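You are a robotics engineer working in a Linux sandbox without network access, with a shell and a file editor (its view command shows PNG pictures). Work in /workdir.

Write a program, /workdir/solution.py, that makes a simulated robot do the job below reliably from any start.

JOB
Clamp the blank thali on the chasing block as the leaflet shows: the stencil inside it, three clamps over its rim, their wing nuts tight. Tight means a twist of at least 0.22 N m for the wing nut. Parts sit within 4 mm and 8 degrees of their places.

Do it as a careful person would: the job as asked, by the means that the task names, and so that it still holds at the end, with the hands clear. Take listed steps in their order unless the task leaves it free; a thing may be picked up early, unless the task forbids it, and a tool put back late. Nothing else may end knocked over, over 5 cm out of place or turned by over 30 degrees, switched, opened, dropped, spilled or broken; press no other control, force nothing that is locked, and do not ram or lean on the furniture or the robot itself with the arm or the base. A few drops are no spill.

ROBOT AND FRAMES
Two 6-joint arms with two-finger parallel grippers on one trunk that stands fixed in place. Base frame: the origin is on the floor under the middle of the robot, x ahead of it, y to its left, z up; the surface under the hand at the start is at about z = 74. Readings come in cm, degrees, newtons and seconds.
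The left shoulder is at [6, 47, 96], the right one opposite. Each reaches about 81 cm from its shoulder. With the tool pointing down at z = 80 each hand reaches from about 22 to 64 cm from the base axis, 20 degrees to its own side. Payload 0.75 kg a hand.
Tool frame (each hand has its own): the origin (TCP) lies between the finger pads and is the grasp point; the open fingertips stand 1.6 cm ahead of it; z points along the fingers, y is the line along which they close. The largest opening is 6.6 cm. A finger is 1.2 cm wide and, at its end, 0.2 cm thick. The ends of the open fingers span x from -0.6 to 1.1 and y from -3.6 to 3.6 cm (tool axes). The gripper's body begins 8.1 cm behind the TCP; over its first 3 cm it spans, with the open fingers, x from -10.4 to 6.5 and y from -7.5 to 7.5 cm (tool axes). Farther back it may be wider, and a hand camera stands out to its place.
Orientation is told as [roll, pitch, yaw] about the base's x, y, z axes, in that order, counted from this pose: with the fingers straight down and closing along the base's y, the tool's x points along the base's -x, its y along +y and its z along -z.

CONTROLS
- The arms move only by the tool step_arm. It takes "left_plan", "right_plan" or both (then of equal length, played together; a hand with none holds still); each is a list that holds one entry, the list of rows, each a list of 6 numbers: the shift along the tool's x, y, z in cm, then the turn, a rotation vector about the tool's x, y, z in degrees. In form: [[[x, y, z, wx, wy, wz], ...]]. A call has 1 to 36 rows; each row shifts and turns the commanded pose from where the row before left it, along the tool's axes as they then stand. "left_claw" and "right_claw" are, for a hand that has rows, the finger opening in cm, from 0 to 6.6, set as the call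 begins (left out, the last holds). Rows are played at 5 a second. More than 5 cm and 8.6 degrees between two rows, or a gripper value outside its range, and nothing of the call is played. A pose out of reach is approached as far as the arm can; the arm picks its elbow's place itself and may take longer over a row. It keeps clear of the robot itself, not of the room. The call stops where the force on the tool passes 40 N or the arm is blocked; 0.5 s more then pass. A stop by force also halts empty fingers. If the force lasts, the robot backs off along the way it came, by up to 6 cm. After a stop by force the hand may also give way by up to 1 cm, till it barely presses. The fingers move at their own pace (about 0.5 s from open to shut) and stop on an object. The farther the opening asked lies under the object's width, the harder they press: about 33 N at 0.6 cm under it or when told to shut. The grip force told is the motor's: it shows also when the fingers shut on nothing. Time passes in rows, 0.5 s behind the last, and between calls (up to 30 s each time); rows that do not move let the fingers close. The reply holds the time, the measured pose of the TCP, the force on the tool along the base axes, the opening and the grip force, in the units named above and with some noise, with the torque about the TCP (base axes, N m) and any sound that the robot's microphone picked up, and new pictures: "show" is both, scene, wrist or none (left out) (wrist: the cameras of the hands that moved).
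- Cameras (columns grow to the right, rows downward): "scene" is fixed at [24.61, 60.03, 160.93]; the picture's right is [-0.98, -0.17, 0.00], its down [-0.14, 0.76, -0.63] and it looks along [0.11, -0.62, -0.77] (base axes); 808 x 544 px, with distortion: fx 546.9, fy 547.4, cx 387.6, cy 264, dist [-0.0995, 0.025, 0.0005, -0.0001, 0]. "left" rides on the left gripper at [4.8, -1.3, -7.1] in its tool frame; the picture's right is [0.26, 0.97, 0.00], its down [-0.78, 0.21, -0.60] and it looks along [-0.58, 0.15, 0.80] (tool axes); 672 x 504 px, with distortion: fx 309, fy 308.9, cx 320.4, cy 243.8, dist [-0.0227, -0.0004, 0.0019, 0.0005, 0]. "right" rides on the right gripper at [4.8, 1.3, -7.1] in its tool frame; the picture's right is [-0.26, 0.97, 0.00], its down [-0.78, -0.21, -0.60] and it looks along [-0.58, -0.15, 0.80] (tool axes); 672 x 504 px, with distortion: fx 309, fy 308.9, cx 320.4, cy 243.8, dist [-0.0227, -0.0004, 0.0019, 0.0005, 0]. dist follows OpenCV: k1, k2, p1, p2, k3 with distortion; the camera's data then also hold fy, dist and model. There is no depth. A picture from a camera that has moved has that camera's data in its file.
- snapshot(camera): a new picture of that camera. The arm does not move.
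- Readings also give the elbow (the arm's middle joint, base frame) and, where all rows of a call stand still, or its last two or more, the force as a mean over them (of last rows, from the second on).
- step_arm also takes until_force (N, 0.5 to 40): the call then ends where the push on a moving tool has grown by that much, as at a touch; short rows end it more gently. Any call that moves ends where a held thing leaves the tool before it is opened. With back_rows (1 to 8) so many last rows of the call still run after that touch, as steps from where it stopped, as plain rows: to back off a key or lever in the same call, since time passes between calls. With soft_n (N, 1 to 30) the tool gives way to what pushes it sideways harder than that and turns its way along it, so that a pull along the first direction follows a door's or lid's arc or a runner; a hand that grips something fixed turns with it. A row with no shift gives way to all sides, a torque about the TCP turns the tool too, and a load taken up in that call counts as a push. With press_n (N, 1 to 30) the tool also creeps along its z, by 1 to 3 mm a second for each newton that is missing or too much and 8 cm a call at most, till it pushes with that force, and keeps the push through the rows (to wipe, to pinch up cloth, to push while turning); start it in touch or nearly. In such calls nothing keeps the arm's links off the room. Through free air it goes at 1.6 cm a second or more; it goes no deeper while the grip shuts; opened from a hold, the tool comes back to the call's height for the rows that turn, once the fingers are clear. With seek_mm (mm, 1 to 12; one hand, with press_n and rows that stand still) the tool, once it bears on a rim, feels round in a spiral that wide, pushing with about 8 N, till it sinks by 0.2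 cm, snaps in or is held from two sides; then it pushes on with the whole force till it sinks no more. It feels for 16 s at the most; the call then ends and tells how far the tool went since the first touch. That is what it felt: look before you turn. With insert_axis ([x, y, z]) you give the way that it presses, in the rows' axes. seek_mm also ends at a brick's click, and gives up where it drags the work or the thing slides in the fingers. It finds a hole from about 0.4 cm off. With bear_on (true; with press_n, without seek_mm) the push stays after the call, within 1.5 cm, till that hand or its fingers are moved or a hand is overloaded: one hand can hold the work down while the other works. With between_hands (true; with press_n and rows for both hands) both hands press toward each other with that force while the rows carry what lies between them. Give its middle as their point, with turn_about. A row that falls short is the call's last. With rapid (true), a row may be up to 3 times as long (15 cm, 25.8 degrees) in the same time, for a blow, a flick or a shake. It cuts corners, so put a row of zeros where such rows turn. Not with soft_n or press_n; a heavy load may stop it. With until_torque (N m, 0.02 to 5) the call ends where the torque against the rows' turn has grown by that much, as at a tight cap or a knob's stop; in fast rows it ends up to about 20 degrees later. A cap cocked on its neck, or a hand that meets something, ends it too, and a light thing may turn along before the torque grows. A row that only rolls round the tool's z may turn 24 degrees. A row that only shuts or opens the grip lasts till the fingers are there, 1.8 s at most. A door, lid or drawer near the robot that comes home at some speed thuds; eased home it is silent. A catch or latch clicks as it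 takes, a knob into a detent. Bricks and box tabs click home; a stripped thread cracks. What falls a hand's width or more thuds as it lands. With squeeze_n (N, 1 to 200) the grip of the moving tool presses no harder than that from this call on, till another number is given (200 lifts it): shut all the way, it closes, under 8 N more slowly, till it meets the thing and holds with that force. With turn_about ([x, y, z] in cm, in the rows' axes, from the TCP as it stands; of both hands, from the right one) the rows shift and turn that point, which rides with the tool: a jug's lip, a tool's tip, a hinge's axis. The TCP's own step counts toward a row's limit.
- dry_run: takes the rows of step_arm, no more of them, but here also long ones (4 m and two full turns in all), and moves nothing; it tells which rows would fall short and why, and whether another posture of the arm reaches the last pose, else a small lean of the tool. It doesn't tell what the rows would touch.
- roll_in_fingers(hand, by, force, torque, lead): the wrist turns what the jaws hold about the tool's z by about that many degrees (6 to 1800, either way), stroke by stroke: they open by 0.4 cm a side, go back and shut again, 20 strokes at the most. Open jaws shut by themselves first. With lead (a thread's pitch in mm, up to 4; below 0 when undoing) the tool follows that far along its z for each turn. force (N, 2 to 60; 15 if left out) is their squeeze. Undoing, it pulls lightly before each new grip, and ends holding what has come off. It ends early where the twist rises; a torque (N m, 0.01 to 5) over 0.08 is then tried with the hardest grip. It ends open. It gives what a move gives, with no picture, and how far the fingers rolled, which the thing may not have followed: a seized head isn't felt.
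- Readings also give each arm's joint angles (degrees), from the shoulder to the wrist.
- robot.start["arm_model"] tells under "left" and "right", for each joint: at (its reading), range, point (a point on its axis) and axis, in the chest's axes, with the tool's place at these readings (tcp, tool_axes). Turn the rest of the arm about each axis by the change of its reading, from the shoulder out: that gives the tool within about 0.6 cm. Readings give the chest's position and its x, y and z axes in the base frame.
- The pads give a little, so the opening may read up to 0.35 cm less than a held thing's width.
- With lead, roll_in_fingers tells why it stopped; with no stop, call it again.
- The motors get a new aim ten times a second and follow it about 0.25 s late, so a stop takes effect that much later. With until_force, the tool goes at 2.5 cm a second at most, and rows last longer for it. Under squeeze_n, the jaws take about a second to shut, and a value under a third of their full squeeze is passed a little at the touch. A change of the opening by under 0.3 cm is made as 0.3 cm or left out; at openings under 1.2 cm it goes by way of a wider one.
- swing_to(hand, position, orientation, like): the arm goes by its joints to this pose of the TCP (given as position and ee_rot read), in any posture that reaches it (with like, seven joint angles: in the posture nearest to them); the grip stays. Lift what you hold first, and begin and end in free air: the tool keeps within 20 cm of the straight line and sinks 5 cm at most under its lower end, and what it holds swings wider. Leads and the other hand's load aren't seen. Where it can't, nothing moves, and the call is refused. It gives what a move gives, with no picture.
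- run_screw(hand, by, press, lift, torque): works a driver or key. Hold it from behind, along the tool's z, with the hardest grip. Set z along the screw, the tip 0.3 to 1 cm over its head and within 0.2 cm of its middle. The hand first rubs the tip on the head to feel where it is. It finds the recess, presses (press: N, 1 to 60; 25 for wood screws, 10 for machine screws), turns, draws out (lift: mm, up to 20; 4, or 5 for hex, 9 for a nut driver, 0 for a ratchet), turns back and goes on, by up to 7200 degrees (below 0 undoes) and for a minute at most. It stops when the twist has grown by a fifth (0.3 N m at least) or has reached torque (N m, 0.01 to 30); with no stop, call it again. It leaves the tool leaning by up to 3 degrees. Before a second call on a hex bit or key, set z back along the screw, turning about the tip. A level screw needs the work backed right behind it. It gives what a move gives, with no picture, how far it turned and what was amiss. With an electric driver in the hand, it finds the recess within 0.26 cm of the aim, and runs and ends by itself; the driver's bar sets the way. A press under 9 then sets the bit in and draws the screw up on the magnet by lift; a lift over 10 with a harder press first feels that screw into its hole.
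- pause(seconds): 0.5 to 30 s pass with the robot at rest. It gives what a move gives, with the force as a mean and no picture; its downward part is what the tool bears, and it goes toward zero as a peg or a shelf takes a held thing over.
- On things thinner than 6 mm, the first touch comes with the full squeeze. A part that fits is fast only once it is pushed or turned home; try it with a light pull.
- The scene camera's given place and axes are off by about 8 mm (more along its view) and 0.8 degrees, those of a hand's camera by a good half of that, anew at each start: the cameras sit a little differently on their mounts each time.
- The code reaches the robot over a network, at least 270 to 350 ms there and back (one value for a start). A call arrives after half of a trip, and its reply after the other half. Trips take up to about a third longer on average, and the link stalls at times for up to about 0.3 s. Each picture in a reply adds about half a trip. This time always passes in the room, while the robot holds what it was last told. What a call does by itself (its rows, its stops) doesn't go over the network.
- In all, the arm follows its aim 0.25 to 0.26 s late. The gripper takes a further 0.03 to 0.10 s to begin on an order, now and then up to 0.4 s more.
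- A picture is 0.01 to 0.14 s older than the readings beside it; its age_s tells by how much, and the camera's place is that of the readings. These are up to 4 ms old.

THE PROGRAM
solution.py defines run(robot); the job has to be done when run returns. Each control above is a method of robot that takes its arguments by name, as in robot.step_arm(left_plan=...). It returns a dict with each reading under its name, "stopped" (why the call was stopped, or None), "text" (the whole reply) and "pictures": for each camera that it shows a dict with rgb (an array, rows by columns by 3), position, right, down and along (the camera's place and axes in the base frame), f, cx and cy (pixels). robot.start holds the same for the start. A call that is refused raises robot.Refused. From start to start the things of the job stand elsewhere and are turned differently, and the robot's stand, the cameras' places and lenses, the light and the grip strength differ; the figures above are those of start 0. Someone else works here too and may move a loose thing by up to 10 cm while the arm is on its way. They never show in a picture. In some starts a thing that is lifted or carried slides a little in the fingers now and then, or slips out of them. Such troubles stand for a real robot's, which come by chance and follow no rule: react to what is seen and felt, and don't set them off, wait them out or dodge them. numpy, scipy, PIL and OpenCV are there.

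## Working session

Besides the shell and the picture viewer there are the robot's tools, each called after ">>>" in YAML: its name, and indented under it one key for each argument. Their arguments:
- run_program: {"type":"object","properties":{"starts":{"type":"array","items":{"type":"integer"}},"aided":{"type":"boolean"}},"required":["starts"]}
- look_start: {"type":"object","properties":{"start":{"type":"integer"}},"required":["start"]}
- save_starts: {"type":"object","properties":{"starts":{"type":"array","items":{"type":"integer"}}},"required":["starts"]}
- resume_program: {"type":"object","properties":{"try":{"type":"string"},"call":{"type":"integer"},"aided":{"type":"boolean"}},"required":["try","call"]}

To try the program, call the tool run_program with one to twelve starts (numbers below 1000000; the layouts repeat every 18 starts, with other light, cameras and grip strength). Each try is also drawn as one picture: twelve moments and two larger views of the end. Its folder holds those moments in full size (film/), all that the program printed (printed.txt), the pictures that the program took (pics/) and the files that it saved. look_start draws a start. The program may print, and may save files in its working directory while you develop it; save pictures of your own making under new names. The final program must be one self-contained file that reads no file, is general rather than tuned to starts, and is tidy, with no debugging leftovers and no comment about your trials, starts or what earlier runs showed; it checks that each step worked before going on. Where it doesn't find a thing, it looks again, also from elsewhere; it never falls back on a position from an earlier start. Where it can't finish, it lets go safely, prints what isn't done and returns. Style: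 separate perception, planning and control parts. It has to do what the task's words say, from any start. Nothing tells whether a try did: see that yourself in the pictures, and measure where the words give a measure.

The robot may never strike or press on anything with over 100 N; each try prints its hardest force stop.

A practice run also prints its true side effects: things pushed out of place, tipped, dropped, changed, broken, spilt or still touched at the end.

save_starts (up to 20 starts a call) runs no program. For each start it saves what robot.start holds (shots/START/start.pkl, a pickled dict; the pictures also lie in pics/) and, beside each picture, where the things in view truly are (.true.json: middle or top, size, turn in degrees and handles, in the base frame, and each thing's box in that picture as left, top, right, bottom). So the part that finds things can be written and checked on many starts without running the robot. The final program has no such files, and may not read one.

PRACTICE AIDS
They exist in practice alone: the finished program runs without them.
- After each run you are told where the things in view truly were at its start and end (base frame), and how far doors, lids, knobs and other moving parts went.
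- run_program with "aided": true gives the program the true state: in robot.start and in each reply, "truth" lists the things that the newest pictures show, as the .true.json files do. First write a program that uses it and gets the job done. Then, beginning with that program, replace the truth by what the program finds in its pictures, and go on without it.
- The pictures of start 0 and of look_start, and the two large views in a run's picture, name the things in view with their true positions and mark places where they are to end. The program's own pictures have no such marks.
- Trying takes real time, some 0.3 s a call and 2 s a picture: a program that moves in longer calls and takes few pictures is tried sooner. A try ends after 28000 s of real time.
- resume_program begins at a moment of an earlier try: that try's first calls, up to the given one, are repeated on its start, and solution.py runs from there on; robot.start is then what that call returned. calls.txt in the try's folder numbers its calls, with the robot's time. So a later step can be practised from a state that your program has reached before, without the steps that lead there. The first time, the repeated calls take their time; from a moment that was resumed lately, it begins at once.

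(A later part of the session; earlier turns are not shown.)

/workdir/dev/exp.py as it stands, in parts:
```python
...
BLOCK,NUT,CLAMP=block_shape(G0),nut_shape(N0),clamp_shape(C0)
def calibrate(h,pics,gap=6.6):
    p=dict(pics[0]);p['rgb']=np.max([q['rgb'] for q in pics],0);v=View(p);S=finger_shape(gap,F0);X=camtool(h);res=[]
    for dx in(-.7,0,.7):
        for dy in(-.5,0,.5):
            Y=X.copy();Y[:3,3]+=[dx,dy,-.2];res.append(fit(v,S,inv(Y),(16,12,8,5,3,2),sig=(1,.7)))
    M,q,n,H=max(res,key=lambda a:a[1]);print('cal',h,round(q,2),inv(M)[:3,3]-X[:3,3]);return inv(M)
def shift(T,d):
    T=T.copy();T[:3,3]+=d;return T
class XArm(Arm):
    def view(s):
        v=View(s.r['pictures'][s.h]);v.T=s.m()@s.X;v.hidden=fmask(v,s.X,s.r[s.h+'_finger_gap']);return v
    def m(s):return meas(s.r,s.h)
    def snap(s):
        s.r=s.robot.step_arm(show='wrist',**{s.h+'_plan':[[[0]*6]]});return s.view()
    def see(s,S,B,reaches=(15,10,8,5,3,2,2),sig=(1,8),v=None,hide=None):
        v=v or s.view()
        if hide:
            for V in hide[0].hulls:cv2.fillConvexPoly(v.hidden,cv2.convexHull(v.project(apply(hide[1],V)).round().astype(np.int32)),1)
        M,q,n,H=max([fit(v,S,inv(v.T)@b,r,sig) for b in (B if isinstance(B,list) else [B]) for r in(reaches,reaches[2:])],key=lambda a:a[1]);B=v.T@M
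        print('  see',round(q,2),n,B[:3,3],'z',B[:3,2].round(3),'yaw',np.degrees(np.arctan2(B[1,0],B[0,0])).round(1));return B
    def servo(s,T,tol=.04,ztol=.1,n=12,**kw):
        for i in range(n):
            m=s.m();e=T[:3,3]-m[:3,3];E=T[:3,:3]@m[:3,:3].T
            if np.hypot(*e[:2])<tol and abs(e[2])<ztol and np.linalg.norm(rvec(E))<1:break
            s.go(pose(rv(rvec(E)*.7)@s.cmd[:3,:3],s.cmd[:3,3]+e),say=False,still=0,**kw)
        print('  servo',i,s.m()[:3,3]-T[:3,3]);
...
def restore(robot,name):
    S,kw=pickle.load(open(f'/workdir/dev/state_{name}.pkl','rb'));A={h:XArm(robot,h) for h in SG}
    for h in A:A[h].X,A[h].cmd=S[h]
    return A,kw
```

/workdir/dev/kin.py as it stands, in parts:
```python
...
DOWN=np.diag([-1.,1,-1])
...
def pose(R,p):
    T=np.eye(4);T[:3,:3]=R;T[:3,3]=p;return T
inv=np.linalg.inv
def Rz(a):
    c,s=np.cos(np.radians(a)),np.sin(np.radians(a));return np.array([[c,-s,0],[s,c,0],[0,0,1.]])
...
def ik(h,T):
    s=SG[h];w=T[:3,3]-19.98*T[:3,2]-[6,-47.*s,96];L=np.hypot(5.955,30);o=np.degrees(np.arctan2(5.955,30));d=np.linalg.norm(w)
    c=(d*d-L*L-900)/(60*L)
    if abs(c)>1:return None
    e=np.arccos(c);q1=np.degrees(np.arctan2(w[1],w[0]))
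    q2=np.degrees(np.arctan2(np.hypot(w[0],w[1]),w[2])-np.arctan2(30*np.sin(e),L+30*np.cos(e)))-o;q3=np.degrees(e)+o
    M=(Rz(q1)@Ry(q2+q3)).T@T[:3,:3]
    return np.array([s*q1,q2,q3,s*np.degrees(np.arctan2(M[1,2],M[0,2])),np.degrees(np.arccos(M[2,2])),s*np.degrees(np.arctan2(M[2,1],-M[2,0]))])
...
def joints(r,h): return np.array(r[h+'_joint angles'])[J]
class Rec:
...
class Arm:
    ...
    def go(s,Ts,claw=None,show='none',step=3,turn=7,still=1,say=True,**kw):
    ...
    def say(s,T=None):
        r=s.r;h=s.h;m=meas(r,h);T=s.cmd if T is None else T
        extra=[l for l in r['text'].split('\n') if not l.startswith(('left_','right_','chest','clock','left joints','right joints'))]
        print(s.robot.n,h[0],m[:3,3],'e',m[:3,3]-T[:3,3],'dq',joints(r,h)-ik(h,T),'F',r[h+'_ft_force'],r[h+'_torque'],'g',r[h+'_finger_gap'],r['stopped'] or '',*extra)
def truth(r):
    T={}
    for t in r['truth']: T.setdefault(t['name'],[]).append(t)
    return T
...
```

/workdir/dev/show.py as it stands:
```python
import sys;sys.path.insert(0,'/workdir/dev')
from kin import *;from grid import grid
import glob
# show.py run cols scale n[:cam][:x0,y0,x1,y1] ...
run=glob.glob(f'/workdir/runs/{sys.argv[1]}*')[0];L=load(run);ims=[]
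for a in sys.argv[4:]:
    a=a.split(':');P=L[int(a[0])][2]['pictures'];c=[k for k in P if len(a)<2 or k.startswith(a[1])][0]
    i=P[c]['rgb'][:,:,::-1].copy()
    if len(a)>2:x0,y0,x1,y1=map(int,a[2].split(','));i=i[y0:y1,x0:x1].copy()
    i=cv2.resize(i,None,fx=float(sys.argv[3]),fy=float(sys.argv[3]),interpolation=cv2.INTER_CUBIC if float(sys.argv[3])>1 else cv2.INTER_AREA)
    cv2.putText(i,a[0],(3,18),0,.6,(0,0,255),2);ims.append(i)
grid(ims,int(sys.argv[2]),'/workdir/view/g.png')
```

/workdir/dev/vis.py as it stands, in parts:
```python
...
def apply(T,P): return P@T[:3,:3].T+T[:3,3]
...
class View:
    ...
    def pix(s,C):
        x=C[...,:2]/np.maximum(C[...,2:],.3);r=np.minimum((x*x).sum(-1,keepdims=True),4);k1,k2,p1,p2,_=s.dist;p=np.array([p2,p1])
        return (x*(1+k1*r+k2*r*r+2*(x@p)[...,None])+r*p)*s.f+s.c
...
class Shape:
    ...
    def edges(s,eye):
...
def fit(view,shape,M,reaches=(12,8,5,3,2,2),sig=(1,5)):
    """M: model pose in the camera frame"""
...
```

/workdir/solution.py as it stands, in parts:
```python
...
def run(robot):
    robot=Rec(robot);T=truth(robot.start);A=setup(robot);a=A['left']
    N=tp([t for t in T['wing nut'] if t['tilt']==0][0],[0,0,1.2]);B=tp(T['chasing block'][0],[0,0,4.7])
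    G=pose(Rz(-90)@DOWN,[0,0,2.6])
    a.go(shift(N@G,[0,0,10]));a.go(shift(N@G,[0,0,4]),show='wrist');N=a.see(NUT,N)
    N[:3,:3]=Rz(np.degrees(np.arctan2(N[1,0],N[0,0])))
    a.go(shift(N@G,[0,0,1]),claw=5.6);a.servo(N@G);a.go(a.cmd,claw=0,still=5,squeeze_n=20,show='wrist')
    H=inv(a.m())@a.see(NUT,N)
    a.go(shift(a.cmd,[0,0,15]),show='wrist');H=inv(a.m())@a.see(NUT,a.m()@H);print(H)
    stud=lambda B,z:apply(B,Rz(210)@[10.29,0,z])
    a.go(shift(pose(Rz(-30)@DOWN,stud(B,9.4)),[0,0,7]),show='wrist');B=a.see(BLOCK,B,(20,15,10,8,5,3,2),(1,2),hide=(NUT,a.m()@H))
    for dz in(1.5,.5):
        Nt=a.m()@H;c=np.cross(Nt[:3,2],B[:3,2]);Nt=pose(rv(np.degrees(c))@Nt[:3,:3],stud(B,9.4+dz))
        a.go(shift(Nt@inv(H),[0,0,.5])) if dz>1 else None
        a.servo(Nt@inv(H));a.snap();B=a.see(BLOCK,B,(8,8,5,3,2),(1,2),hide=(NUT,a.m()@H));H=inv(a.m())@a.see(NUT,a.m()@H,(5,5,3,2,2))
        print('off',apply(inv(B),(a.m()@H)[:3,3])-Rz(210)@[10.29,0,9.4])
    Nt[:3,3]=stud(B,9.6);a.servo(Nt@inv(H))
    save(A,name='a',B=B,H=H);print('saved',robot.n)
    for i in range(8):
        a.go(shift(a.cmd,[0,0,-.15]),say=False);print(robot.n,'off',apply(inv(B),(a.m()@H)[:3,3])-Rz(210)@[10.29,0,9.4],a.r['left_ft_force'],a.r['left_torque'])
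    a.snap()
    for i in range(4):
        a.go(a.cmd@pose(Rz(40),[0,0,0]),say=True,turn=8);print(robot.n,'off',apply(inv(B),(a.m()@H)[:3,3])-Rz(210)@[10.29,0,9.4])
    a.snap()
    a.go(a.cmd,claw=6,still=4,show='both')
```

>>> run_program:
  starts: [14]
  aided: true

```text
start 14: the program ran to its end; ended at 96 s after 70 calls; force stops 0; side effects: none; picture: runs/007_start14/film.png
truly, at the start (base frame, cm): chasing block middle [42.3, -6.6, 79.9], turned -90.0 degrees; blank brass thali middle [45.3, 28.5, 76.2], turned -101.0 degrees; leaf stencil middle [47.5, -31.6, 76.9], turned -90.0 degrees; step clamp middle [24.9, -33.0, 75.0], turned -109.0 degrees; step clamp middle [32.1, -28.2, 76.8], turned 0.0 degrees; step clamp middle [36.4, -37.7, 75.8], turned -90.0 degrees; wing nut middle [24.8, 18.7, 75.2], turned 54.0 degrees; wing nut middle [29.3, 30.6, 75.0], turned -32.0 degrees; wing nut middle [25.2, 10.4, 74.8], turned 85.0 degrees; chasing set board middle [41.8, -6.6, 76.2], turned -90.0 degrees; chasing block leaflet middle [70.5, -2.1, 87.3], turned -90.0 degrees
truly, at the end (base frame, cm): chasing block middle [42.3, -6.6, 79.9], turned -90.0 degrees; blank brass thali middle [45.3, 28.5, 76.2], turned -101.0 degrees; leaf stencil middle [47.5, -31.6, 76.9], turned -90.0 degrees; step clamp middle [24.9, -33.0, 75.0], turned -109.0 degrees; step clamp middle [32.1, -28.2, 76.8], turned 0.0 degrees; step clamp middle [36.4, -37.7, 75.8], turned -90.0 degrees; wing nut middle [37.8, -2.0, 80.8], turned 126.0 degrees; wing nut middle [29.3, 30.6, 75.0], turned -32.0 degrees; wing nut middle [25.2, 10.4, 74.8], turned 85.0 degrees; chasing set board middle [41.8, -6.6, 76.2], turned -90.0 degrees; chasing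 block leaflet middle [70.5, -2.1, 87.3], turned -90.0 degrees
0.49  0.09 -0.1  -0.39  0.14] F [1.5, -2.7, 0.4] [-0.13, -0.12, -0.05] g 4.15 
  see 0.85 125 [24.81 19.04 74.66] z [ 0.02 -0.05  1.  ] yaw 57.2
21 l [24.62 19.07 91.66] e [-0.23  0.34 -0.63] dq [ 0.03  0.29  1.01 -0.07 -0.61 -0.02] F [1.1, 0.8, -7.6] [-0.27, -0.22, 0.0] g 4.15 
  see 0.83 125 [24.65 19.32 89.37] z [ 0.03 -0.06  1.  ] yaw 57.4
[[-0.04  1.   -0.05  0.09]
 [ 1.    0.04 -0.04  0.22]
 [-0.03 -0.05 -1.    2.29]
 [ 0.    0.    0.    1.  ]]
22 l [37.12  2.3  92.09] e [-0.03 -0.01  0.49] dq [ 0.08 -0.69  0.3  -0.1  -0.01 -0.12] F [-10.3, 16.1, -3.6] [-0.19, -0.19, 0.02] g 4.15 
  see 0.28 232 [43.25 -4.4  75.91] z [-0.06 -0.15  0.99] yaw -88.4
23 l [37.11  2.19 90.97] e [0.12 0.02 0.53] dq [-0.18 -0.57  0.02  0.06 -0.02 -0.25] F [-10.3, 17.5, -3.4] [-0.29, -0.06, -0.05] g 4.15 
  servo 11 [-0.05 -0.13 -0.01]
  see 0.37 178 [43.55 -4.63 76.48] z [-0.01 -0.14  0.99] yaw -88.9
  see 0.83 125 [37.17  2.5  87.67] z [-0.06 -0.14  0.99] yaw 57.1
off [ 0.2  -0.94  0.79]
  servo 11 [-0.08 -0.13 -0.05]
  see 0.41 188 [43.74 -4.62 76.14] z [-0.02 -0.13  0.99] yaw -87.5
  see 0.83 125 [38.07  2.62 87.36] z [-0.01 -0.13  0.99] yaw 56.8
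off [0.05 0.03 0.89]
  servo 6 [ 0.01 -0.01  0.  ]
saved 55
56 off [0.02 0.01 0.21] [4.8, -5.5, 0.3] [0.24, 0.06, 0.02]
57 off [0.06 0.02 0.17] [7.0, -11.0, 1.4] [0.32, 0.16, 0.01]
58 off [0.11 0.03 0.06] [7.8, -10.4, 2.5] [0.29, 0.12, 0.0]
59 off [ 0.06 -0.01 -0.11] [8.8, -11.3, 2.6] [0.34, 0.11, -0.02]
60 off [ 0.1   0.01 -0.16] [6.4, -11.2, 2.3] [0.28, 0.23, -0.01]
61 off [ 0.17  0.01 -0.18] [5.4, -8.3, 2.1] [0.29, 0.17, 0.0]
62 off [ 0.19  0.03 -0.19] [5.1, -6.1, 1.4] [0.32, 0.13, 0.0]
63 off [ 0.15  0.   -0.38] [3.3, -3.2, 1.2] [0.22, 0.09, -0.01]
65 l [37.89  2.29 88.23] e [-0.02  0.02 -0.17] dq [ 0.04  0.31 -0.26 -0.03  0.22  0.17] F [-0.3, 1.8, -1.6] [-0.13, -0.05, 0.04] g 4.15 
65 off [ 0.22  0.1  -0.53]
66 l [37.9   2.32 88.23] e [-0.01  0.05 -0.17] dq [ 0.04  0.31 -0.26 -0.13  0.32  0.27] F [2.5, -2.5, 1.1] [0.17, 0.16, 0.04] g 4.15 
66 off [ 0.34  0.15 -0.53]
67 l [37.86  2.3  88.24] e [-0.05  0.03 -0.16] dq [ 0.04  0.31 -0.26 -0.03  0.32  0.27] F [-8.4, 13.1, -2.9] [-0.25, -0.18, -0.02] g 4.15 
67 off [ 0.5   0.05 -0.51]
68 l [37.87  2.25 88.1 ] e [-0.04 -0.02 -0.3 ] dq [ 0.04  0.31  0.04  0.07 -0.18 -0.03] F [6.6, -10.9, 2.0] [0.32, 0.13, 0.04] g 4.15 
68 off [ 0.65 -0.09 -0.64]
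70 l [37.86  2.29 88.11] e [-0.05  0.02 -0.29] dq [ 0.04  0.31 -0.06 -0.03  0.02 -0.03] F [-5.0, 8.3, -2.0] [-0.31, -0.11, -0.05] g 6.05
```

```bash
cd /workdir; cat $(ls -d runs/*/ | tail -1)printed.txt | sed 's/  */ /g' | cut -c1-220
```

```text
cal left 0.59 [-0.93 0.39 -0.28]
cal right 0.99 [-0.4 -0.04 -0.08]
5 l [24.82 18.85 87.01] e [0.02 0.15 0.41] dq [-0. -1.1 0.6 -0.2 -0.3 0.2] F [-4.2, 8.5, -1.2] [-0.24, -0.22, -0.03] g 6.6 
6 l [24.96 18.32 81.26] e [ 0.16 -0.38 0.66] dq [ 0.2 -0.96 -0.31 -0.2 0.17 0.2 ] F [2.1, -2.3, 4.7] [0.27, 0.19, -0.06] g 6.6 
 see 0.28 153 [24.83 18.73 74.33] z [-0.13 -0.08 0.99] yaw 59.6
7 l [24.99 18.35 78.71] e [ 0.16 -0.38 0.78] dq [ 0.27 -1.13 -0.21 -0.2 0.44 0.21] F [0.3, -1.8, 4.0] [0.25, 0.22, 0.01] g 5.6 
 servo 11 [-0.04 0.05 0.01]
20 l [24.76 18.81 76.98] e [-0.09 0.08 -0.31] dq [ 0.13 0.49 0.09 -0.1 -0.39 0.14] F [1.5, -2.7, 0.4] [-0.13, -0.12, -0.05] g 4.15 
 see 0.85 125 [24.81 19.04 74.66] z [ 0.02 -0.05 1. ] yaw 57.2
21 l [24.62 19.07 91.66] e [-0.23 0.34 -0.63] dq [ 0.03 0.29 1.01 -0.07 -0.61 -0.02] F [1.1, 0.8, -7.6] [-0.27, -0.22, 0.0] g 4.15 
 see 0.83 125 [24.65 19.32 89.37] z [ 0.03 -0.06 1. ] yaw 57.4
[[-0.04 1. -0.05 0.09]
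 [ 1. 0.04 -0.04 0.22]
 [-0.03 -0.05 -1. 2.29]
 [ 0. 0. 0. 1. ]]
22 l [37.12 2.3 92.09] e [-0.03 -0.01 0.49] dq [ 0.08 -0.69 0.3 -0.1 -0.01 -0.12] F [-10.3, 16.1, -3.6] [-0.19, -0.19, 0.02] g 4.15 
 see 0.28 232 [43.25 -4.4 75.91] z [-0.06 -0.15 0.99] yaw -88.4
23 l [37.11 2.19 90.97] e [0.12 0.02 0.53] dq [-0.18 -0.57 0.02 0.06 -0.02 -0.25] F [-10.3, 17.5, -3.4] [-0.29, -0.06, -0.05] g 4.15 
 servo 11 [-0.05 -0.13 -0.01]
 see 0.37 178 [43.55 -4.63 76.48] z [-0.01 -0.14 0.99] yaw -88.9
 see 0.83 125 [37.17 2.5 87.67] z [-0.06 -0.14 0.99] yaw 57.1
off [ 0.2 -0.94 0.79]
 servo 11 [-0.08 -0.13 -0.05]
 see 0.41 188 [43.74 -4.62 76.14] z [-0.02 -0.13 0.99] yaw -87.5
 see 0.83 125 [38.07 2.62 87.36] z [-0.01 -0.13 0.99] yaw 56.8
off [0.05 0.03 0.89]
 servo 6 [ 0.01 -0.01 0. ]
saved 55
56 off [0.02 0.01 0.21] [4.8, -5.5, 0.3] [0.24, 0.06, 0.02]
57 off [0.06 0.02 0.17] [7.0, -11.0, 1.4] [0.32, 0.16, 0.01]
58 off [0.11 0.03 0.06] [7.8, -10.4, 2.5] [0.29, 0.12, 0.0]
59 off [ 0.06 -0.01 -0.11] [8.8, -11.3, 2.6] [0.34, 0.11, -0.02]
60 off [ 0.1 0.01 -0.16] [6.4, -11.2, 2.3] [0.28, 0.23, -0.01]
61 off [ 0.17 0.01 -0.18] [5.4, -8.3, 2.1] [0.29, 0.17, 0.0]
62 off [ 0.19 0.03 -0.19] [5.1, -6.1, 1.4] [0.32, 0.13, 0.0]
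63 off [ 0.15 0. -0.38] [3.3, -3.2, 1.2] [0.22, 0.09, -0.01]
65 l [37.89 2.29 88.23] e [-0.02 0.02 -0.17] dq [ 0.04 0.31 -0.26 -0.03 0.22 0.17] F [-0.3, 1.8, -1.6] [-0.13, -0.05, 0.04] g 4.15 
65 off [ 0.22 0.1 -0.53]
66 l [37.9 2.32 88.23] e [-0.01 0.05 -0.17] dq [ 0.04 0.31 -0.26 -0.13 0.32 0.27] F [2.5, -2.5, 1.1] [0.17, 0.16, 0.04] g 4.15 
66 off [ 0.34 0.15 -0.53]
67 l [37.86 2.3 88.24] e [-0.05 0.03 -0.16] dq [ 0.04 0.31 -0.26 -0.03 0.32 0.27] F [-8.4, 13.1, -2.9] [-0.25, -0.18, -0.02] g 4.15 
67 off [ 0.5 0.05 -0.51]
68 l [37.87 2.25 88.1 ] e [-0.04 -0.02 -0.3 ] dq [ 0.04 0.31 0.04 0.07 -0.18 -0.03] F [6.6, -10.9, 2.0] [0.32, 0.13, 0.04] g 4.15 
68 off [ 0.65 -0.09 -0.64]
70 l [37.86 2.29 88.11] e [-0.05 0.02 -0.29] dq [ 0.04 0.31 -0.06 -0.03 0.02 -0.03] F [-5.0, 8.3, -2.0] [-0.31, -0.11, -0.05] g 6.05 
```

```bash
cd /workdir; rm -f view/g.png; python3 dev/show.py 007 3 .7 1 2 6 22 35 64
```

```text
Traceback (most recent call last):
  File "/workdir/dev/show.py", line 7, in <module>
    a=a.split(':');P=L[int(a[0])][2]['pictures'];c=[k for k in P if len(a)<2 or k.startswith(a[1])][0]
                                                   ~~~~~~~~~~~~~~~~~~~~~~~~~~~~~~~~~~~~~~~~~~~~~~~~^^^
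IndexError: list index out of range
```

View /workdir/view/g.png

```text
The path /workdir/view/g.png does not exist. Please provide a valid path.
```

```bash
cd /workdir; sed -i "s/    a=a.split(':');P=L\[int(a\[0\])\]\[2\]\['pictures'\]/    a=a.split(':');a[0]=str(next(i for i in range(int(a[0]),-1,-1) if L[i][2].get('pictures')));P=L[int(a[0])][2]['pictures']/" dev/show.py; python3 dev/show.py 007 3 .7 1 2 6 22 36 64
```

```text
(no output)
```

View /workdir/view/g.png

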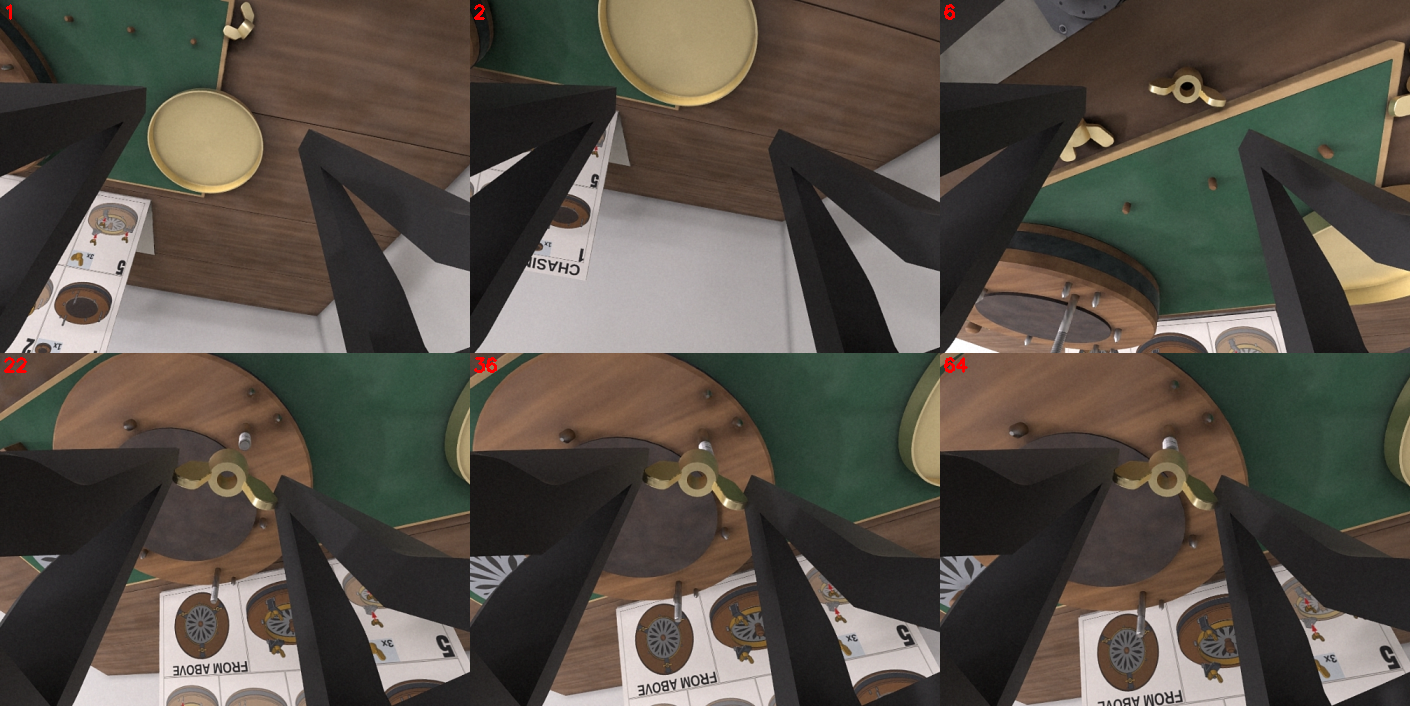

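```bash
cd /workdir; cat >> dev/vis.py <<'E'
def edgemap(img,spread):
    gx,gy=(cv2.Sobel(img,-1,*d,ksize=3)/4 for d in((1,0),(0,1)));E=[]
    for a in np.arange(8)*np.pi/8:
        d=gx*np.float32(np.cos(a))+gy*np.float32(np.sin(a));m=d.mean(2,keepdims=True);E.append(np.sqrt(m[...,0]**2+3*((d-m)**2).sum(2)))
    E=np.array(E);E=np.clip((E-.03)/.12,0,1)*(E>.88*E.max(0));k=cv2.getStructuringElement(cv2.MORPH_ELLIPSE,(2*spread+1,)*2)
    E=np.array([cv2.GaussianBlur(cv2.dilate(e,k),(0,0),spread*.7) for e in E.astype(np.float32)])
    return E-.5*E.mean(0)
def search(view,shape,Ms,spread=3):
    E=edgemap(view.img,spread);Ms=np.array(Ms);P,D,vis=shape.edges(inv(Ms[len(Ms)//2])[:3,3]);P,D=P[vis],D[vis];k=max(1,len(P)//150);P,D=P[::k],D[::k]
    C=np.einsum('nij,pj->npi',Ms[:,:3,:3],P)+Ms[:,None,:3,3];u=view.pix(C);t=view.pix(C+.05*np.einsum('nij,pj->npi',Ms[:,:3,:3],D))-u
    o=np.round(np.arctan2(t[...,0],-t[...,1])*8/np.pi).astype(int)%8;h,w=view.hidden.shape
    ok=(u>0).all(-1)&(u<[w-1,h-1]).all(-1);ui=np.where(ok[...,None],u,0).round().astype(int);ok&=view.hidden[ui[...,1],ui[...,0]]==0
    return (E[o,ui[...,1],ui[...,0]]*ok).sum(1)/(ok.sum(1)+10)
E
python3 - <<'E'
s=open('/workdir/dev/exp.py').read()
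a=s.index("    for dx in(-.7");b=s.index("    M,q,n,H=max(res")
s=s[:a]+"""    g=np.arange(-1.4,1.41,.1);Ms=[pose(np.eye(3),[x,y,z])@inv(X) for z in np.arange(-2.4,2.5,.3) for x in g for y in g]
    sc=search(v,S,Ms)
    res=[fit(v,S,Ms[i],(8,5,3,2),sig=(1,.7)) for i in np.argsort(-sc)[:5]]
"""+s[b:]
s=s.replace("        M,q,n,H=max([fit(v,S,inv(v.T)@b,r,sig)","""        if wide:
            g=np.arange(-wide,wide+.01,wide/6);Bs=[shift(B,[x,y,z]) for z in g[::3]/2 for x in g for y in g];sc=search(v,S,[inv(v.T)@b for b in Bs]);B=[Bs[i] for i in np.argsort(-sc)[:3]]
        M,q,n,H=max([fit(v,S,inv(v.T)@b,r,sig)""").replace("v=None,hide=None","v=None,hide=None,wide=0")
open('/workdir/dev/exp.py','w').write(s)
s=open('/workdir/solution.py').read()
s=s.replace("N=a.see(NUT,N)\n","N=a.see(NUT,N,(8,6,5,3,2),wide=1)\n").replace("(20,15,10,8,5,3,2),(1,2),","(12,10,8,5,3,2),(1,2),wide=1.2,")
open('/workdir/solution.py','w').write(s)
E
cat > dev/last.sh <<'E'
cat $(ls -dt /workdir/runs/*/ | head -1)printed.txt | sed 's/  */ /g' | cut -c1-${1:-220}
E
```

```text
(no output)
```

>>> run_program:
  starts: [14]
  aided: true

```text
start 14: the program ran to its end; ended at 99 s after 70 calls; force stops 1, the hardest at 40 N; side effects: none; picture: runs/008_start14/film.png
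truly, at the start (base frame, cm): chasing block middle [42.3, -6.6, 79.9], turned -90.0 degrees; blank brass thali middle [45.3, 28.5, 76.2], turned -101.0 degrees; leaf stencil middle [47.5, -31.6, 76.9], turned -90.0 degrees; step clamp middle [24.9, -33.0, 75.0], turned -109.0 degrees; step clamp middle [32.1, -28.2, 76.8], turned 0.0 degrees; step clamp middle [36.4, -37.7, 75.8], turned -90.0 degrees; wing nut middle [24.8, 18.7, 75.2], turned 54.0 degrees; wing nut middle [29.3, 30.6, 75.0], turned -32.0 degrees; wing nut middle [25.2, 10.4, 74.8], turned 85.0 degrees; chasing set board middle [41.8, -6.6, 76.2], turned -90.0 degrees; chasing block leaflet middle [70.5, -2.1, 87.3], turned -90.0 degrees
truly, at the end (base frame, cm): chasing block middle [42.3, -6.7, 79.9], turned -90.0 degrees; blank brass thali middle [45.3, 28.4, 76.2], turned -101.0 degrees; leaf stencil middle [47.5, -31.7, 76.9], turned -90.0 degrees; step clamp middle [24.9, -33.0, 75.0], turned -109.0 degrees; step clamp middle [32.1, -28.2, 76.8], turned 0.0 degrees; step clamp middle [36.4, -37.7, 75.8], turned -90.0 degrees; wing nut middle [37.2, 2.3, 84.8], turned -108.0 degrees; wing nut middle [29.3, 30.6, 75.0], turned -32.0 degrees; wing nut middle [25.2, 10.4, 74.8], turned 85.0 degrees; chasing set board middle [41.8, -6.6, 76.2], turned -90.0 degrees; chasing block leaflet middle [70.5, -2.1, 87.3], turned -90.0 degrees
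o far: 1, the hardest at 40 N
  see 0.82 125 [24.86 20.33 87.53] z [ 0.03 -0.09  1.  ] yaw 57.9
[[-0.    1.   -0.05  0.16]
 [ 1.    0.   -0.04  0.07]
 [-0.04 -0.05 -1.    2.86]
 [ 0.    0.    0.    1.  ]]
22 l [36.9   2.52 91.67] e [-0.25  0.21  0.07] dq [ 0.08 -0.79  1.3  -0.1  -0.31 -0.52] F [-3.1, 5.4, 0.7] [0.18, 0.16, -0.01] g 4.15  stops so far: 1, the hardest at 40 N
  see 0.45 216 [43.81 -4.33 75.19] z [ 0.   -0.11  0.99] yaw -86.4
23 l [38.03  2.69 90.4 ] e [-0.16  0.05  0.04] dq [ 0.14 -0.3   0.44  0.02 -0.05 -0.3 ] F [-11.2, 16.5, -2.0] [-0.3, -0.14, -0.05] g 4.15  stops so far: 1, the hardest at 40 N
  servo 11 [-0.08  0.03 -0.04]
  see 0.59 202 [44.33 -4.53 74.84] z [-0.04 -0.1   0.99] yaw -84.9
  see 0.83 127 [38.07  2.98 87.01] z [ 0.01 -0.11  0.99] yaw 58.5
off [-0.32  0.11  2.14]
  servo 6 [ 0.03 -0.02 -0.02]
  see 0.83 182 [44.26 -4.81 74.86] z [-0.03 -0.07  1.  ] yaw -83.9
  see 0.82 127 [38.12  2.78 85.31] z [-0.04 -0.1   0.99] yaw 58.4
off [0.02 0.23 0.67]
  servo 11 [-0.04  0.04 -0.16]
saved 55
56 off [-0.06 -0.02  0.03] [-5.4, 7.5, 1.0] [0.1, 0.07, 0.03]
57 off [-0.02  0.05 -0.01] [3.2, -4.5, 3.0] [0.27, 0.18, 0.02]
58 off [-0.    0.06 -0.04] [-0.5, -0.2, 3.3] [0.27, 0.17, 0.07]
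59 off [ 0.05 -0.01 -0.2 ] [2.1, -3.8, 4.0] [0.27, 0.2, 0.05]
60 off [ 0.02 -0.03 -0.32] [-0.8, 0.3, 3.5] [0.28, 0.25, 0.03]
61 off [ 0.07 -0.03 -0.43] [-0.9, 1.5, 3.1] [0.23, 0.18, 0.0]
62 off [ 0.1   0.   -0.53] [-1.1, 0.1, 2.0] [0.27, 0.2, 0.03]
63 off [ 0.12 -0.01 -0.59] [0.0, 0.0, 4.7] [0.3, 0.23, 0.01]
65 l [37.67  2.35 86.65] e [-0.32 -0.24  0.28] dq [ 0.24 -0.23 -0.11  0.46  0.27 -0.18] F [0.3, -4.0, 4.1] [0.23, 0.29, 0.07] g 4.15  stops so far: 1, the hardest at 40 N
65 off [ 0.21 -0.12 -0.84]
66 l [37.59  2.46 86.54] e [-0.4  -0.13  0.17] dq [ 0.34 -0.03 -0.21  0.36  0.67  0.22] F [-10.6, 13.0, 1.5] [-0.19, -0.1, 0.04] g 4.15  stops so far: 1, the hardest at 40 N
66 off [ 0.14 -0.11 -0.95]
67 l [37.5   2.52 86.52] e [-0.49 -0.07  0.15] dq [ 0.34 -0.03 -0.21  0.36  0.97  0.02] F [-12.3, 13.9, 3.5] [-0.34, -0.12, 0.08] g 4.15  stops so far: 1, the hardest at 40 N
67 off [ 0.16 -0.17 -0.97]
68 l [37.57  2.65 86.44] e [-0.42  0.06  0.07] dq [ 0.24 -0.03 -0.01  0.16  0.87 -0.18] F [1.2, -4.3, 9.5] [0.35, 0.3, 0.12] g 4.15  stops so far: 1, the hardest at 40 N
68 off [ 0.14 -0.13 -1.07]
70 l [37.76  2.6  86.45] e [-0.23  0.01  0.08] dq [ 0.14 -0.03 -0.01  0.06  0.47 -0.18] F [-5.8, 6.9, 0.8] [0.17, 0.17, 0.04] g 5.95  stops so far: 1, the hardest at 40 N
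```

```bash
cd /workdir; sh dev/last.sh 400| head -12; rm -f view/g.png; python3 dev/show.py 008 3 .7 6 20 22 64 69 70:l
```

```text
cal left 0.96 [-1.14 0.17 0.46]
cal right 0.99 [-0.4 -0.04 -0.08]
5 l [24.8 18.82 86.99] e [0. 0.12 0.39] dq [ 0.1 -1. 0.5 -0.4 -0.3 0.7] F [-4.6, 6.9, -0.7] [-0.23, -0.24, -0.02] g 6.6 
6 l [24.97 18.32 81.3 ] e [ 0.17 -0.38 0.7 ] dq [ 0.2 -1.06 -0.21 -0.3 0.07 0.4 ] F [2.0, -2.6, 5.1] [0.3, 0.16, -0.04] g 6.6 
 see 0.91 145 [25.32 19.47 73.93] z [-0.01 -0.07 1. ] yaw 58.2
7 l [25.51 18.99 78.22] e [ 0.19 -0.48 0.69] dq [ 0.26 -1.09 -0.22 -0.1 0.01 -0.01] F [0.7, -2.0, 4.6] [0.25, 0.21, 0.06] g 5.6 
 servo 11 [ 0.08 -0.14 0.34]
20 l [25.56 19.48 76.82] e [ 0.32 -0.15 0.64] dq [-0.25 -1.05 -0.08 -0.35 0.37 -0.01] F [-1.5, 3.8, 10.3] [0.09, -0.24, 0.09] g 4.15 stops so far: 1, the hardest at 40 N
 see 0.87 126 [25.5 19.61 73.94] z [ 0.01 -0.05 1. ] yaw 58.0
21 l [24.99 20.1 90.39] e [-0.25 0.47 -0.79] dq [ 0.05 0.8 0.81 -0.31 -0.08 0.07] F [1.3, 0.7, -6.4] [-0.25, -0.26, -0.01] g 4.15 stops so far: 1, the hardest at 40 N
 see 0.82 125 [24.86 20.33 87.53] z [ 0.03 -0.09 1. ] yaw 57.9
[[-0. 1. -0.05 0.16]
```

View /workdir/view/g.png

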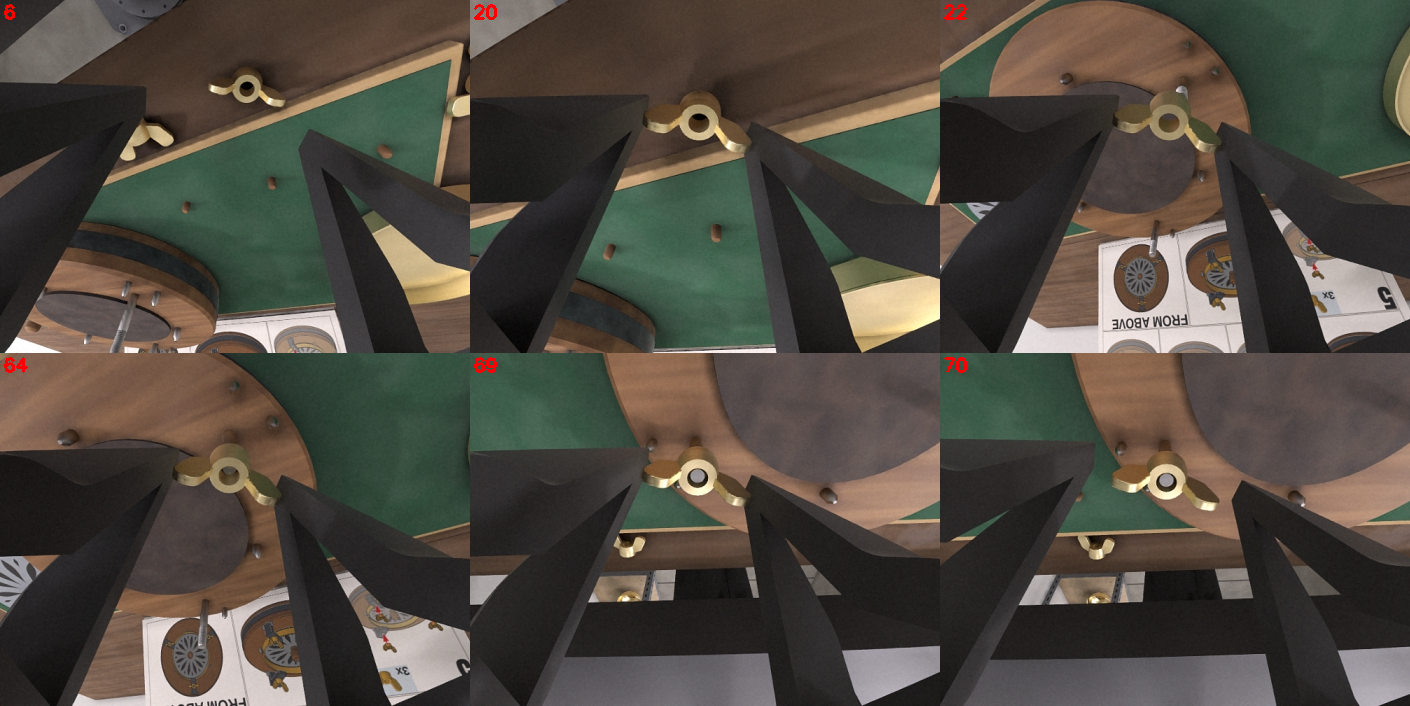

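```bash
cd /workdir; cat > solution.py <<'E'
import sys;sys.path.insert(0,'/workdir/dev')
from exp import *
def run(robot):
    robot=Rec(robot);A,S=restore(robot,'a');a=A['left'];B,H=S['B'],S['H'];a.cmd=a.m()
    def tz(): return [t for t in truth(a.r)['wing nut'] if t['centre'][2]>80]
    a.snap();N=a.see(NUT,a.m()@H);print(tz())
    for k in range(12):
        a.go(a.cmd@pose(Rz(-90),[0,0,0]),turn=20,still=0,say=False,claw=6);a.go(a.cmd@pose(Rz(-90),[0,0,0]),turn=20,show='wrist',say=False)
        N=a.see(NUT,a.m()@H,wide=.6);G=N@pose(Rz(-90)@DOWN,[0,0,2.6]);G=max([G,G@pose(Rz(180),[0,0,0])],key=lambda g:g[:3,0]@a.m()[:3,0])
        a.servo(pose(a.m()[:3,:3],G[:3,3]),tol=.08,n=4)
        a.go(a.cmd,claw=0,still=5,squeeze_n=20,say=False)
        a.go(a.cmd@pose(Rz(90),[0,0,0]),turn=15,still=0,say=False,until_torque=.3)
        if not a.r['stopped']:a.go(a.cmd@pose(Rz(90),[0,0,0]),turn=15,show='wrist',until_torque=.3)
        if a.r['stopped']:a.say();a.snap();print(tz());break
        print([(t['centre'],t['yaw'],t['tilt']) for t in tz()])
    a.go(a.cmd,claw=6,still=4,show='both')
E
```

```text
(no output)
```

>>> resume_program:
  try: "008_start14"
  call: 70
  aided: true

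```text
start 14: the program ran to its end; ended at 274 s after 90 calls; force stops 1, the hardest at 40 N; side effects: none; picture: runs/009_start14/film.png
truly, at the start (base frame, cm): chasing block middle [42.3, -6.6, 79.9], turned -90.0 degrees; blank brass thali middle [45.3, 28.5, 76.2], turned -101.0 degrees; leaf stencil middle [47.5, -31.6, 76.9], turned -90.0 degrees; step clamp middle [24.9, -33.0, 75.0], turned -109.0 degrees; step clamp middle [32.1, -28.2, 76.8], turned 0.0 degrees; step clamp middle [36.4, -37.7, 75.8], turned -90.0 degrees; wing nut middle [24.8, 18.7, 75.2], turned 54.0 degrees; wing nut middle [29.3, 30.6, 75.0], turned -32.0 degrees; wing nut middle [25.2, 10.4, 74.8], turned 85.0 degrees; chasing set board middle [41.8, -6.6, 76.2], turned -90.0 degrees; chasing block leaflet middle [70.5, -2.1, 87.3], turned -90.0 degrees
truly, at the end (base frame, cm): chasing block middle [42.4, -6.7, 79.9], turned -90.0 degrees; blank brass thali middle [45.3, 28.4, 76.2], turned -101.0 degrees; leaf stencil middle [47.6, -31.7, 76.9], turned -90.0 degrees; step clamp middle [24.9, -33.0, 75.0], turned -109.0 degrees; step clamp middle [32.1, -28.2, 76.8], turned 0.0 degrees; step clamp middle [36.4, -37.8, 75.8], turned -90.0 degrees; wing nut middle [37.2, 2.3, 84.1], turned -11.0 degrees; wing nut middle [29.3, 30.6, 75.0], turned -31.0 degrees; wing nut middle [25.2, 10.4, 74.8], turned 85.0 degrees; chasing set board middle [41.8, -6.7, 76.2], turned -90.0 degrees; chasing block leaflet middle [70.5, -2.1, 87.3], turned -90.0 degrees
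9  0.18 -0.77] dq [-0.27  0.83 -0.05 -0.1  -0.33  0.03] F [-1.5, 3.2, 0.0] [-0.37, -0.11, 0.02] g 4.15  stops so far: 1, the hardest at 40 N
[([37.2, 2.3, 84.4], 74.0, 0)]
  see 0.79 149 [37.88  2.8  83.32] z [-0.04 -0.07  1.  ] yaw 80.2
  servo 3 [ 0.1  -0.08  0.29]
65 l [37.53  2.66 86.06] e [-0.17  0.12 -0.21] dq [0.01 0.18 0.14 0.07 0.31 0.41] F [-5.3, 4.8, 5.3] [-0.19, -0.13, 0.06] g 4.15  stops so far: 1, the hardest at 40 N
[([37.2, 2.3, 84.3], -106.0, 0)]
  see 0.79 149 [37.88  2.77 83.23] z [-0.03 -0.06  1.  ] yaw 80.1
  servo 2 [ 0.03  0.03 -0.07]
72 l [37.63  2.64 85.68] e [ 0.09  0.04 -0.22] dq [-0.08  0.3  -0.1   0.04 -0.12  0.35] F [-0.6, 0.6, 3.8] [-0.39, 0.06, 0.1] g 4.15  stops so far: 1, the hardest at 40 N
[([37.2, 2.3, 84.3], 75.0, 0)]
  see 0.78 149 [37.87  2.75 83.2 ] z [-0.04 -0.07  1.  ] yaw 80.6
  servo 1 [-0.05  0.    0.  ]
78 l [37.67  2.62 85.78] e [ 0.05  0.05 -0.25] dq [-0.13  0.28 -0.14  0.03 -0.07  0.03] F [2.8, -3.3, 5.5] [0.1, 0.2, 0.08] g 4.15  stops so far: 1, the hardest at 40 N
[([37.2, 2.3, 84.2], -105.0, 0)]
  see 0.78 149 [37.88  2.74 83.12] z [-0.03 -0.07  1.  ] yaw 81.2
  servo 0 [-0.02  0.05 -0.04]
83 l [37.69  2.61 85.68] e [ 0.07  0.04 -0.35] dq [-0.13  0.38  0.06  0.03 -0.27  0.13] F [-1.0, -0.2, 3.0] [0.08, -0.02, 0.06] g 4.15  stops so far: 1, the hardest at 40 N
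[([37.2, 2.3, 84.2], 76.0, 0)]
  see 0.78 149 [37.91  2.76 83.04] z [-0.03 -0.07  1.  ] yaw 81.6
  servo 0 [-0.06  0.03  0.03]
88 l [37.8   2.62 85.62] e [ 0.18  0.05 -0.41] dq [-0.13  0.48 -0.04 -0.17 -0.37 37.43] F [2.9, -5.2, 2.2] [0.08, 0.14, -0.02] g 1.5 stopped in row 4 (left hand): the held thing left the tool; the commanded pose is now the measured one stops so far: 1, the hardest at 40 N stopped in row 4 (left hand): the held thing left the tool; the commanded pose is now the measured one
88 l [37.8   2.62 85.62] e [0. 0. 0.] dq [ 0.03  0.04 -0.   -0.06 -0.01 -0.06] F [2.9, -5.2, 2.2] [0.08, 0.14, -0.02] g 1.5 stopped in row 4 (left hand): the held thing left the tool; the commanded pose is now the measured one stops so far: 1, the hardest at 40 N stopped in row 4 (left hand): the held thing left the tool; the commanded pose is now the measured one
[{'name': 'wing nut', 'centre': [37.2, 2.3, 84.1], 'size': [4.3, 1.9, 2.4], 'yaw': -11.0, 'tilt': 0, 'foot_top_z': [82.9, 85.4]}]
90 l [37.81  2.62 85.63] e [0.01 0.   0.01] dq [ 0.03 -0.06 -0.   -0.16 -0.01 -0.06] F [2.5, -3.6, 0.8] [0.04, 0.11, 0.02] g 6.0  stops so far: 1, the hardest at 40 N
```

```bash
cd /workdir; sh dev/last.sh 300 | sed 's/stops so far.*N//' | grep -v servo | head -30
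```

```text
 see 0.42 150 [37.45 2.85 82.64] z [-0.08 -0.09 0.99] yaw -105.5
[{'name': 'wing nut', 'centre': [37.2, 2.3, 84.8], 'size': [4.3, 1.9, 2.4], 'yaw': -108.0, 'tilt': 0, 'foot_top_z': [83.6, 86.1]}]
 see 0.81 149 [37.86 2.76 83.72] z [-0.04 -0.07 1. ] yaw 78.1
10 l [37.69 2.63 85.84] e [ 0.35 0.1 -0.79] dq [-0.34 0.8 0.04 -0.22 -0.77 0.33] F [4.3, -5.3, 0.2] [0.06, 0.18, 0.09] g 4.0 
[([37.2, 2.3, 84.8], 73.0, 0)]
 see 0.8 149 [37.82 2.81 83.68] z [-0.04 -0.07 1. ] yaw 79.2
16 l [37.67 2.64 86.31] e [ 0.21 0.21 -0.72] dq [-0.29 0.73 0.13 -0.13 -0.3 0.45] F [4.1, -4.4, 2.2] [0.05, 0.27, 0.1] g 4.15 
[([37.2, 2.3, 84.7], -106.0, 0)]
 see 0.82 149 [37.82 2.83 83.62] z [-0.04 -0.07 1. ] yaw 80.1
25 l [37.65 2.66 86.1 ] e [ 0.04 -0.01 -0.52] dq [ 0. 0.56 0.06 -0.01 -0.53 0.49] F [8.5, -14.2, 5.8] [0.12, 0.31, 0.13] g 4.15 
[([37.2, 2.3, 84.7], 73.0, 0)]
 see 0.8 149 [37.84 2.8 83.53] z [-0.04 -0.07 1. ] yaw 79.9
34 l [37.47 2.67 85.88] e [-0.02 0.25 -0.16] dq [-0.12 0.19 -0.03 -0.1 0.54 0.44] F [0.0, -0.6, 6.6] [0.18, 0.23, 0.09] g 4.15 
[([37.2, 2.3, 84.6], -107.0, 0)]
 see 0.8 149 [37.82 2.75 83.5 ] z [-0.03 -0.07 1. ] yaw 79.0
43 l [37.61 2.62 85.95] e [-0.13 0.12 -1.15] dq [ 0.03 1.19 0.05 0.03 -0.06 0.42] F [-3.9, 5.2, -0.1] [-0.42, -0.07, 0.04] g 4.15 
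[([37.2, 2.3, 84.5], 74.0, 0)]
 see 0.81 149 [37.85 2.76 83.43] z [-0.04 -0.07 1. ] yaw 79.4
48 l [37.63 2.62 86.02] e [-0.11 0.12 -1.08] dq [ 0.03 1.09 -0.05 0.03 -0.06 0.42] F [-6.5, 6.4, 0.0] [-0.35, -0.08, 0.04] g 4.15 
[([37.2, 2.3, 84.5], -106.0, 0)]
 see 0.82 149 [37.87 2.79 83.35] z [-0.04 -0.07 1. ] yaw 80.2
56 l [37.64 2.64 85.96] e [ 0.19 0.18 -0.77] dq [-0.27 0.83 -0.05 -0.1 -0.33 0.03] F [-1.5, 3.2, 0.0] [-0.37, -0.11, 0.02] g 4.15 
[([37.2, 2.3, 84.4], 74.0, 0)]
 see 0.79 149 [37.88 2.8 83.32] z [-0.04 -0.07 1. ] yaw 80.2
65 l [37.53 2.66 86.06] e [-0.17 0.12 -0.21] dq [0.01 0.18 0.14 0.07 0.31 0.41] F [-5.3, 4.8, 5.3] [-0.19, -0.13, 0.06] g 4.15 
[([37.2, 2.3, 84.3], -106.0, 0)]
 see 0.79 149 [37.88 2.77 83.23] z [-0.03 -0.06 1. ] yaw 80.1
72 l [37.63 2.64 85.68] e [ 0.09 0.04 -0.22] dq [-0.08 0.3 -0.1 0.04 -0.12 0.35] F [-0.6, 0.6, 3.8] [-0.39, 0.06, 0.1] g 4.15 
[([37.2, 2.3, 84.3], 75.0, 0)]
 see 0.78 149 [37.87 2.75 83.2 ] z [-0.04 -0.07 1. ] yaw 80.6
```

```bash
cd /workdir; sed -i "s/if not l.startswith(('left_'/if not l.startswith(('stop','force stop','left_'/" dev/kin.py; cat > solution.py <<'E'
import sys;sys.path.insert(0,'/workdir/dev')
from exp import *
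def run(robot):
    robot=Rec(robot);A,S=restore(robot,'a');a=A['left'];B,H=S['B'],S['H'];a.cmd=a.m()
    def tz(): return [(t['centre'],t['yaw']) for t in truth(a.r)['wing nut'] if t['centre'][2]>80]
    a.go(shift(a.cmd,[0,0,3]),say=False);a.go(a.cmd@pose(Rz(-140),[0,0,0]),turn=20,show='wrist',say=False)
    N=a.see(NUT,pose(Rz(-5),[37.88,2.75,83.0]),wide=.6);G=N@pose(DOWN,[0,0,2.3]);G=max([G,G@pose(Rz(180),[0,0,0])],key=lambda g:g[:3,0]@a.m()[:3,0])
    a.go(shift(G,[0,0,2]),claw=2.2,say=False);a.servo(G,tol=.08,n=5);a.snap()
    for i in range(22):
        a.go(a.cmd@pose(Rz(20 if i<2 else 5),[0,0,0]),turn=20,show='wrist' if i%2 else 'none',say=False,still=2)
        print(robot.n,'dq6',round((joints(a.r,'left')-ik('left',a.cmd))[5],1),a.r['left_joint angles'][6],a.r['left_torque'],a.r['left_finger_gap'],tz() if i%2 else '',[l for l in a.r['text'].split('\n') if 'sound' in l or 'hear' in l or 'crack' in l])
    a.go(a.cmd@pose(Rz(-40),[0,0,0]),turn=20);a.go(shift(a.cmd,[0,0,6]),say=False);a.go(pose(a.cmd[:3,:3],[33,25,95]),say=False)
    a=A['right'];a.cmd=a.m();B=pose(Rz(-90),[42.4,-6.7,75.2])
    st=lambda B,an:apply(B,Rz(an)@[10.29,0,9.4])
    a.go(pose(Rz(60)@DOWN,st(B,330)+[-3,-5,8]),show='wrist');B=a.see(BLOCK,B,(12,10,8,5,3,2),(1,2),wide=1.2)
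    a.go(pose(Rz(60)@DOWN,st(B,330)+[0,0,2]),claw=3);a.servo(pose(Rz(60)@DOWN,st(B,330)+[0,0,-1.5]),tol=.1,n=4);a.go(a.cmd,claw=0,still=5,squeeze_n=200)
    for i in range(1,9):
        a.go(pose(Rz(60-5*i)@DOWN,st(B,330-5*i)+[0,0,-1.5]),show='wrist' if i%2==0 else 'none')
        if i%2==0:print([(t['centre'],t['yaw']) for t in truth(a.r)['chasing block']+truth(a.r).get('chasing set board',[])])
        if a.r['stopped']:break
    a.go(a.cmd,claw=4,still=4,show='both')
E
```

```text
(no output)
```

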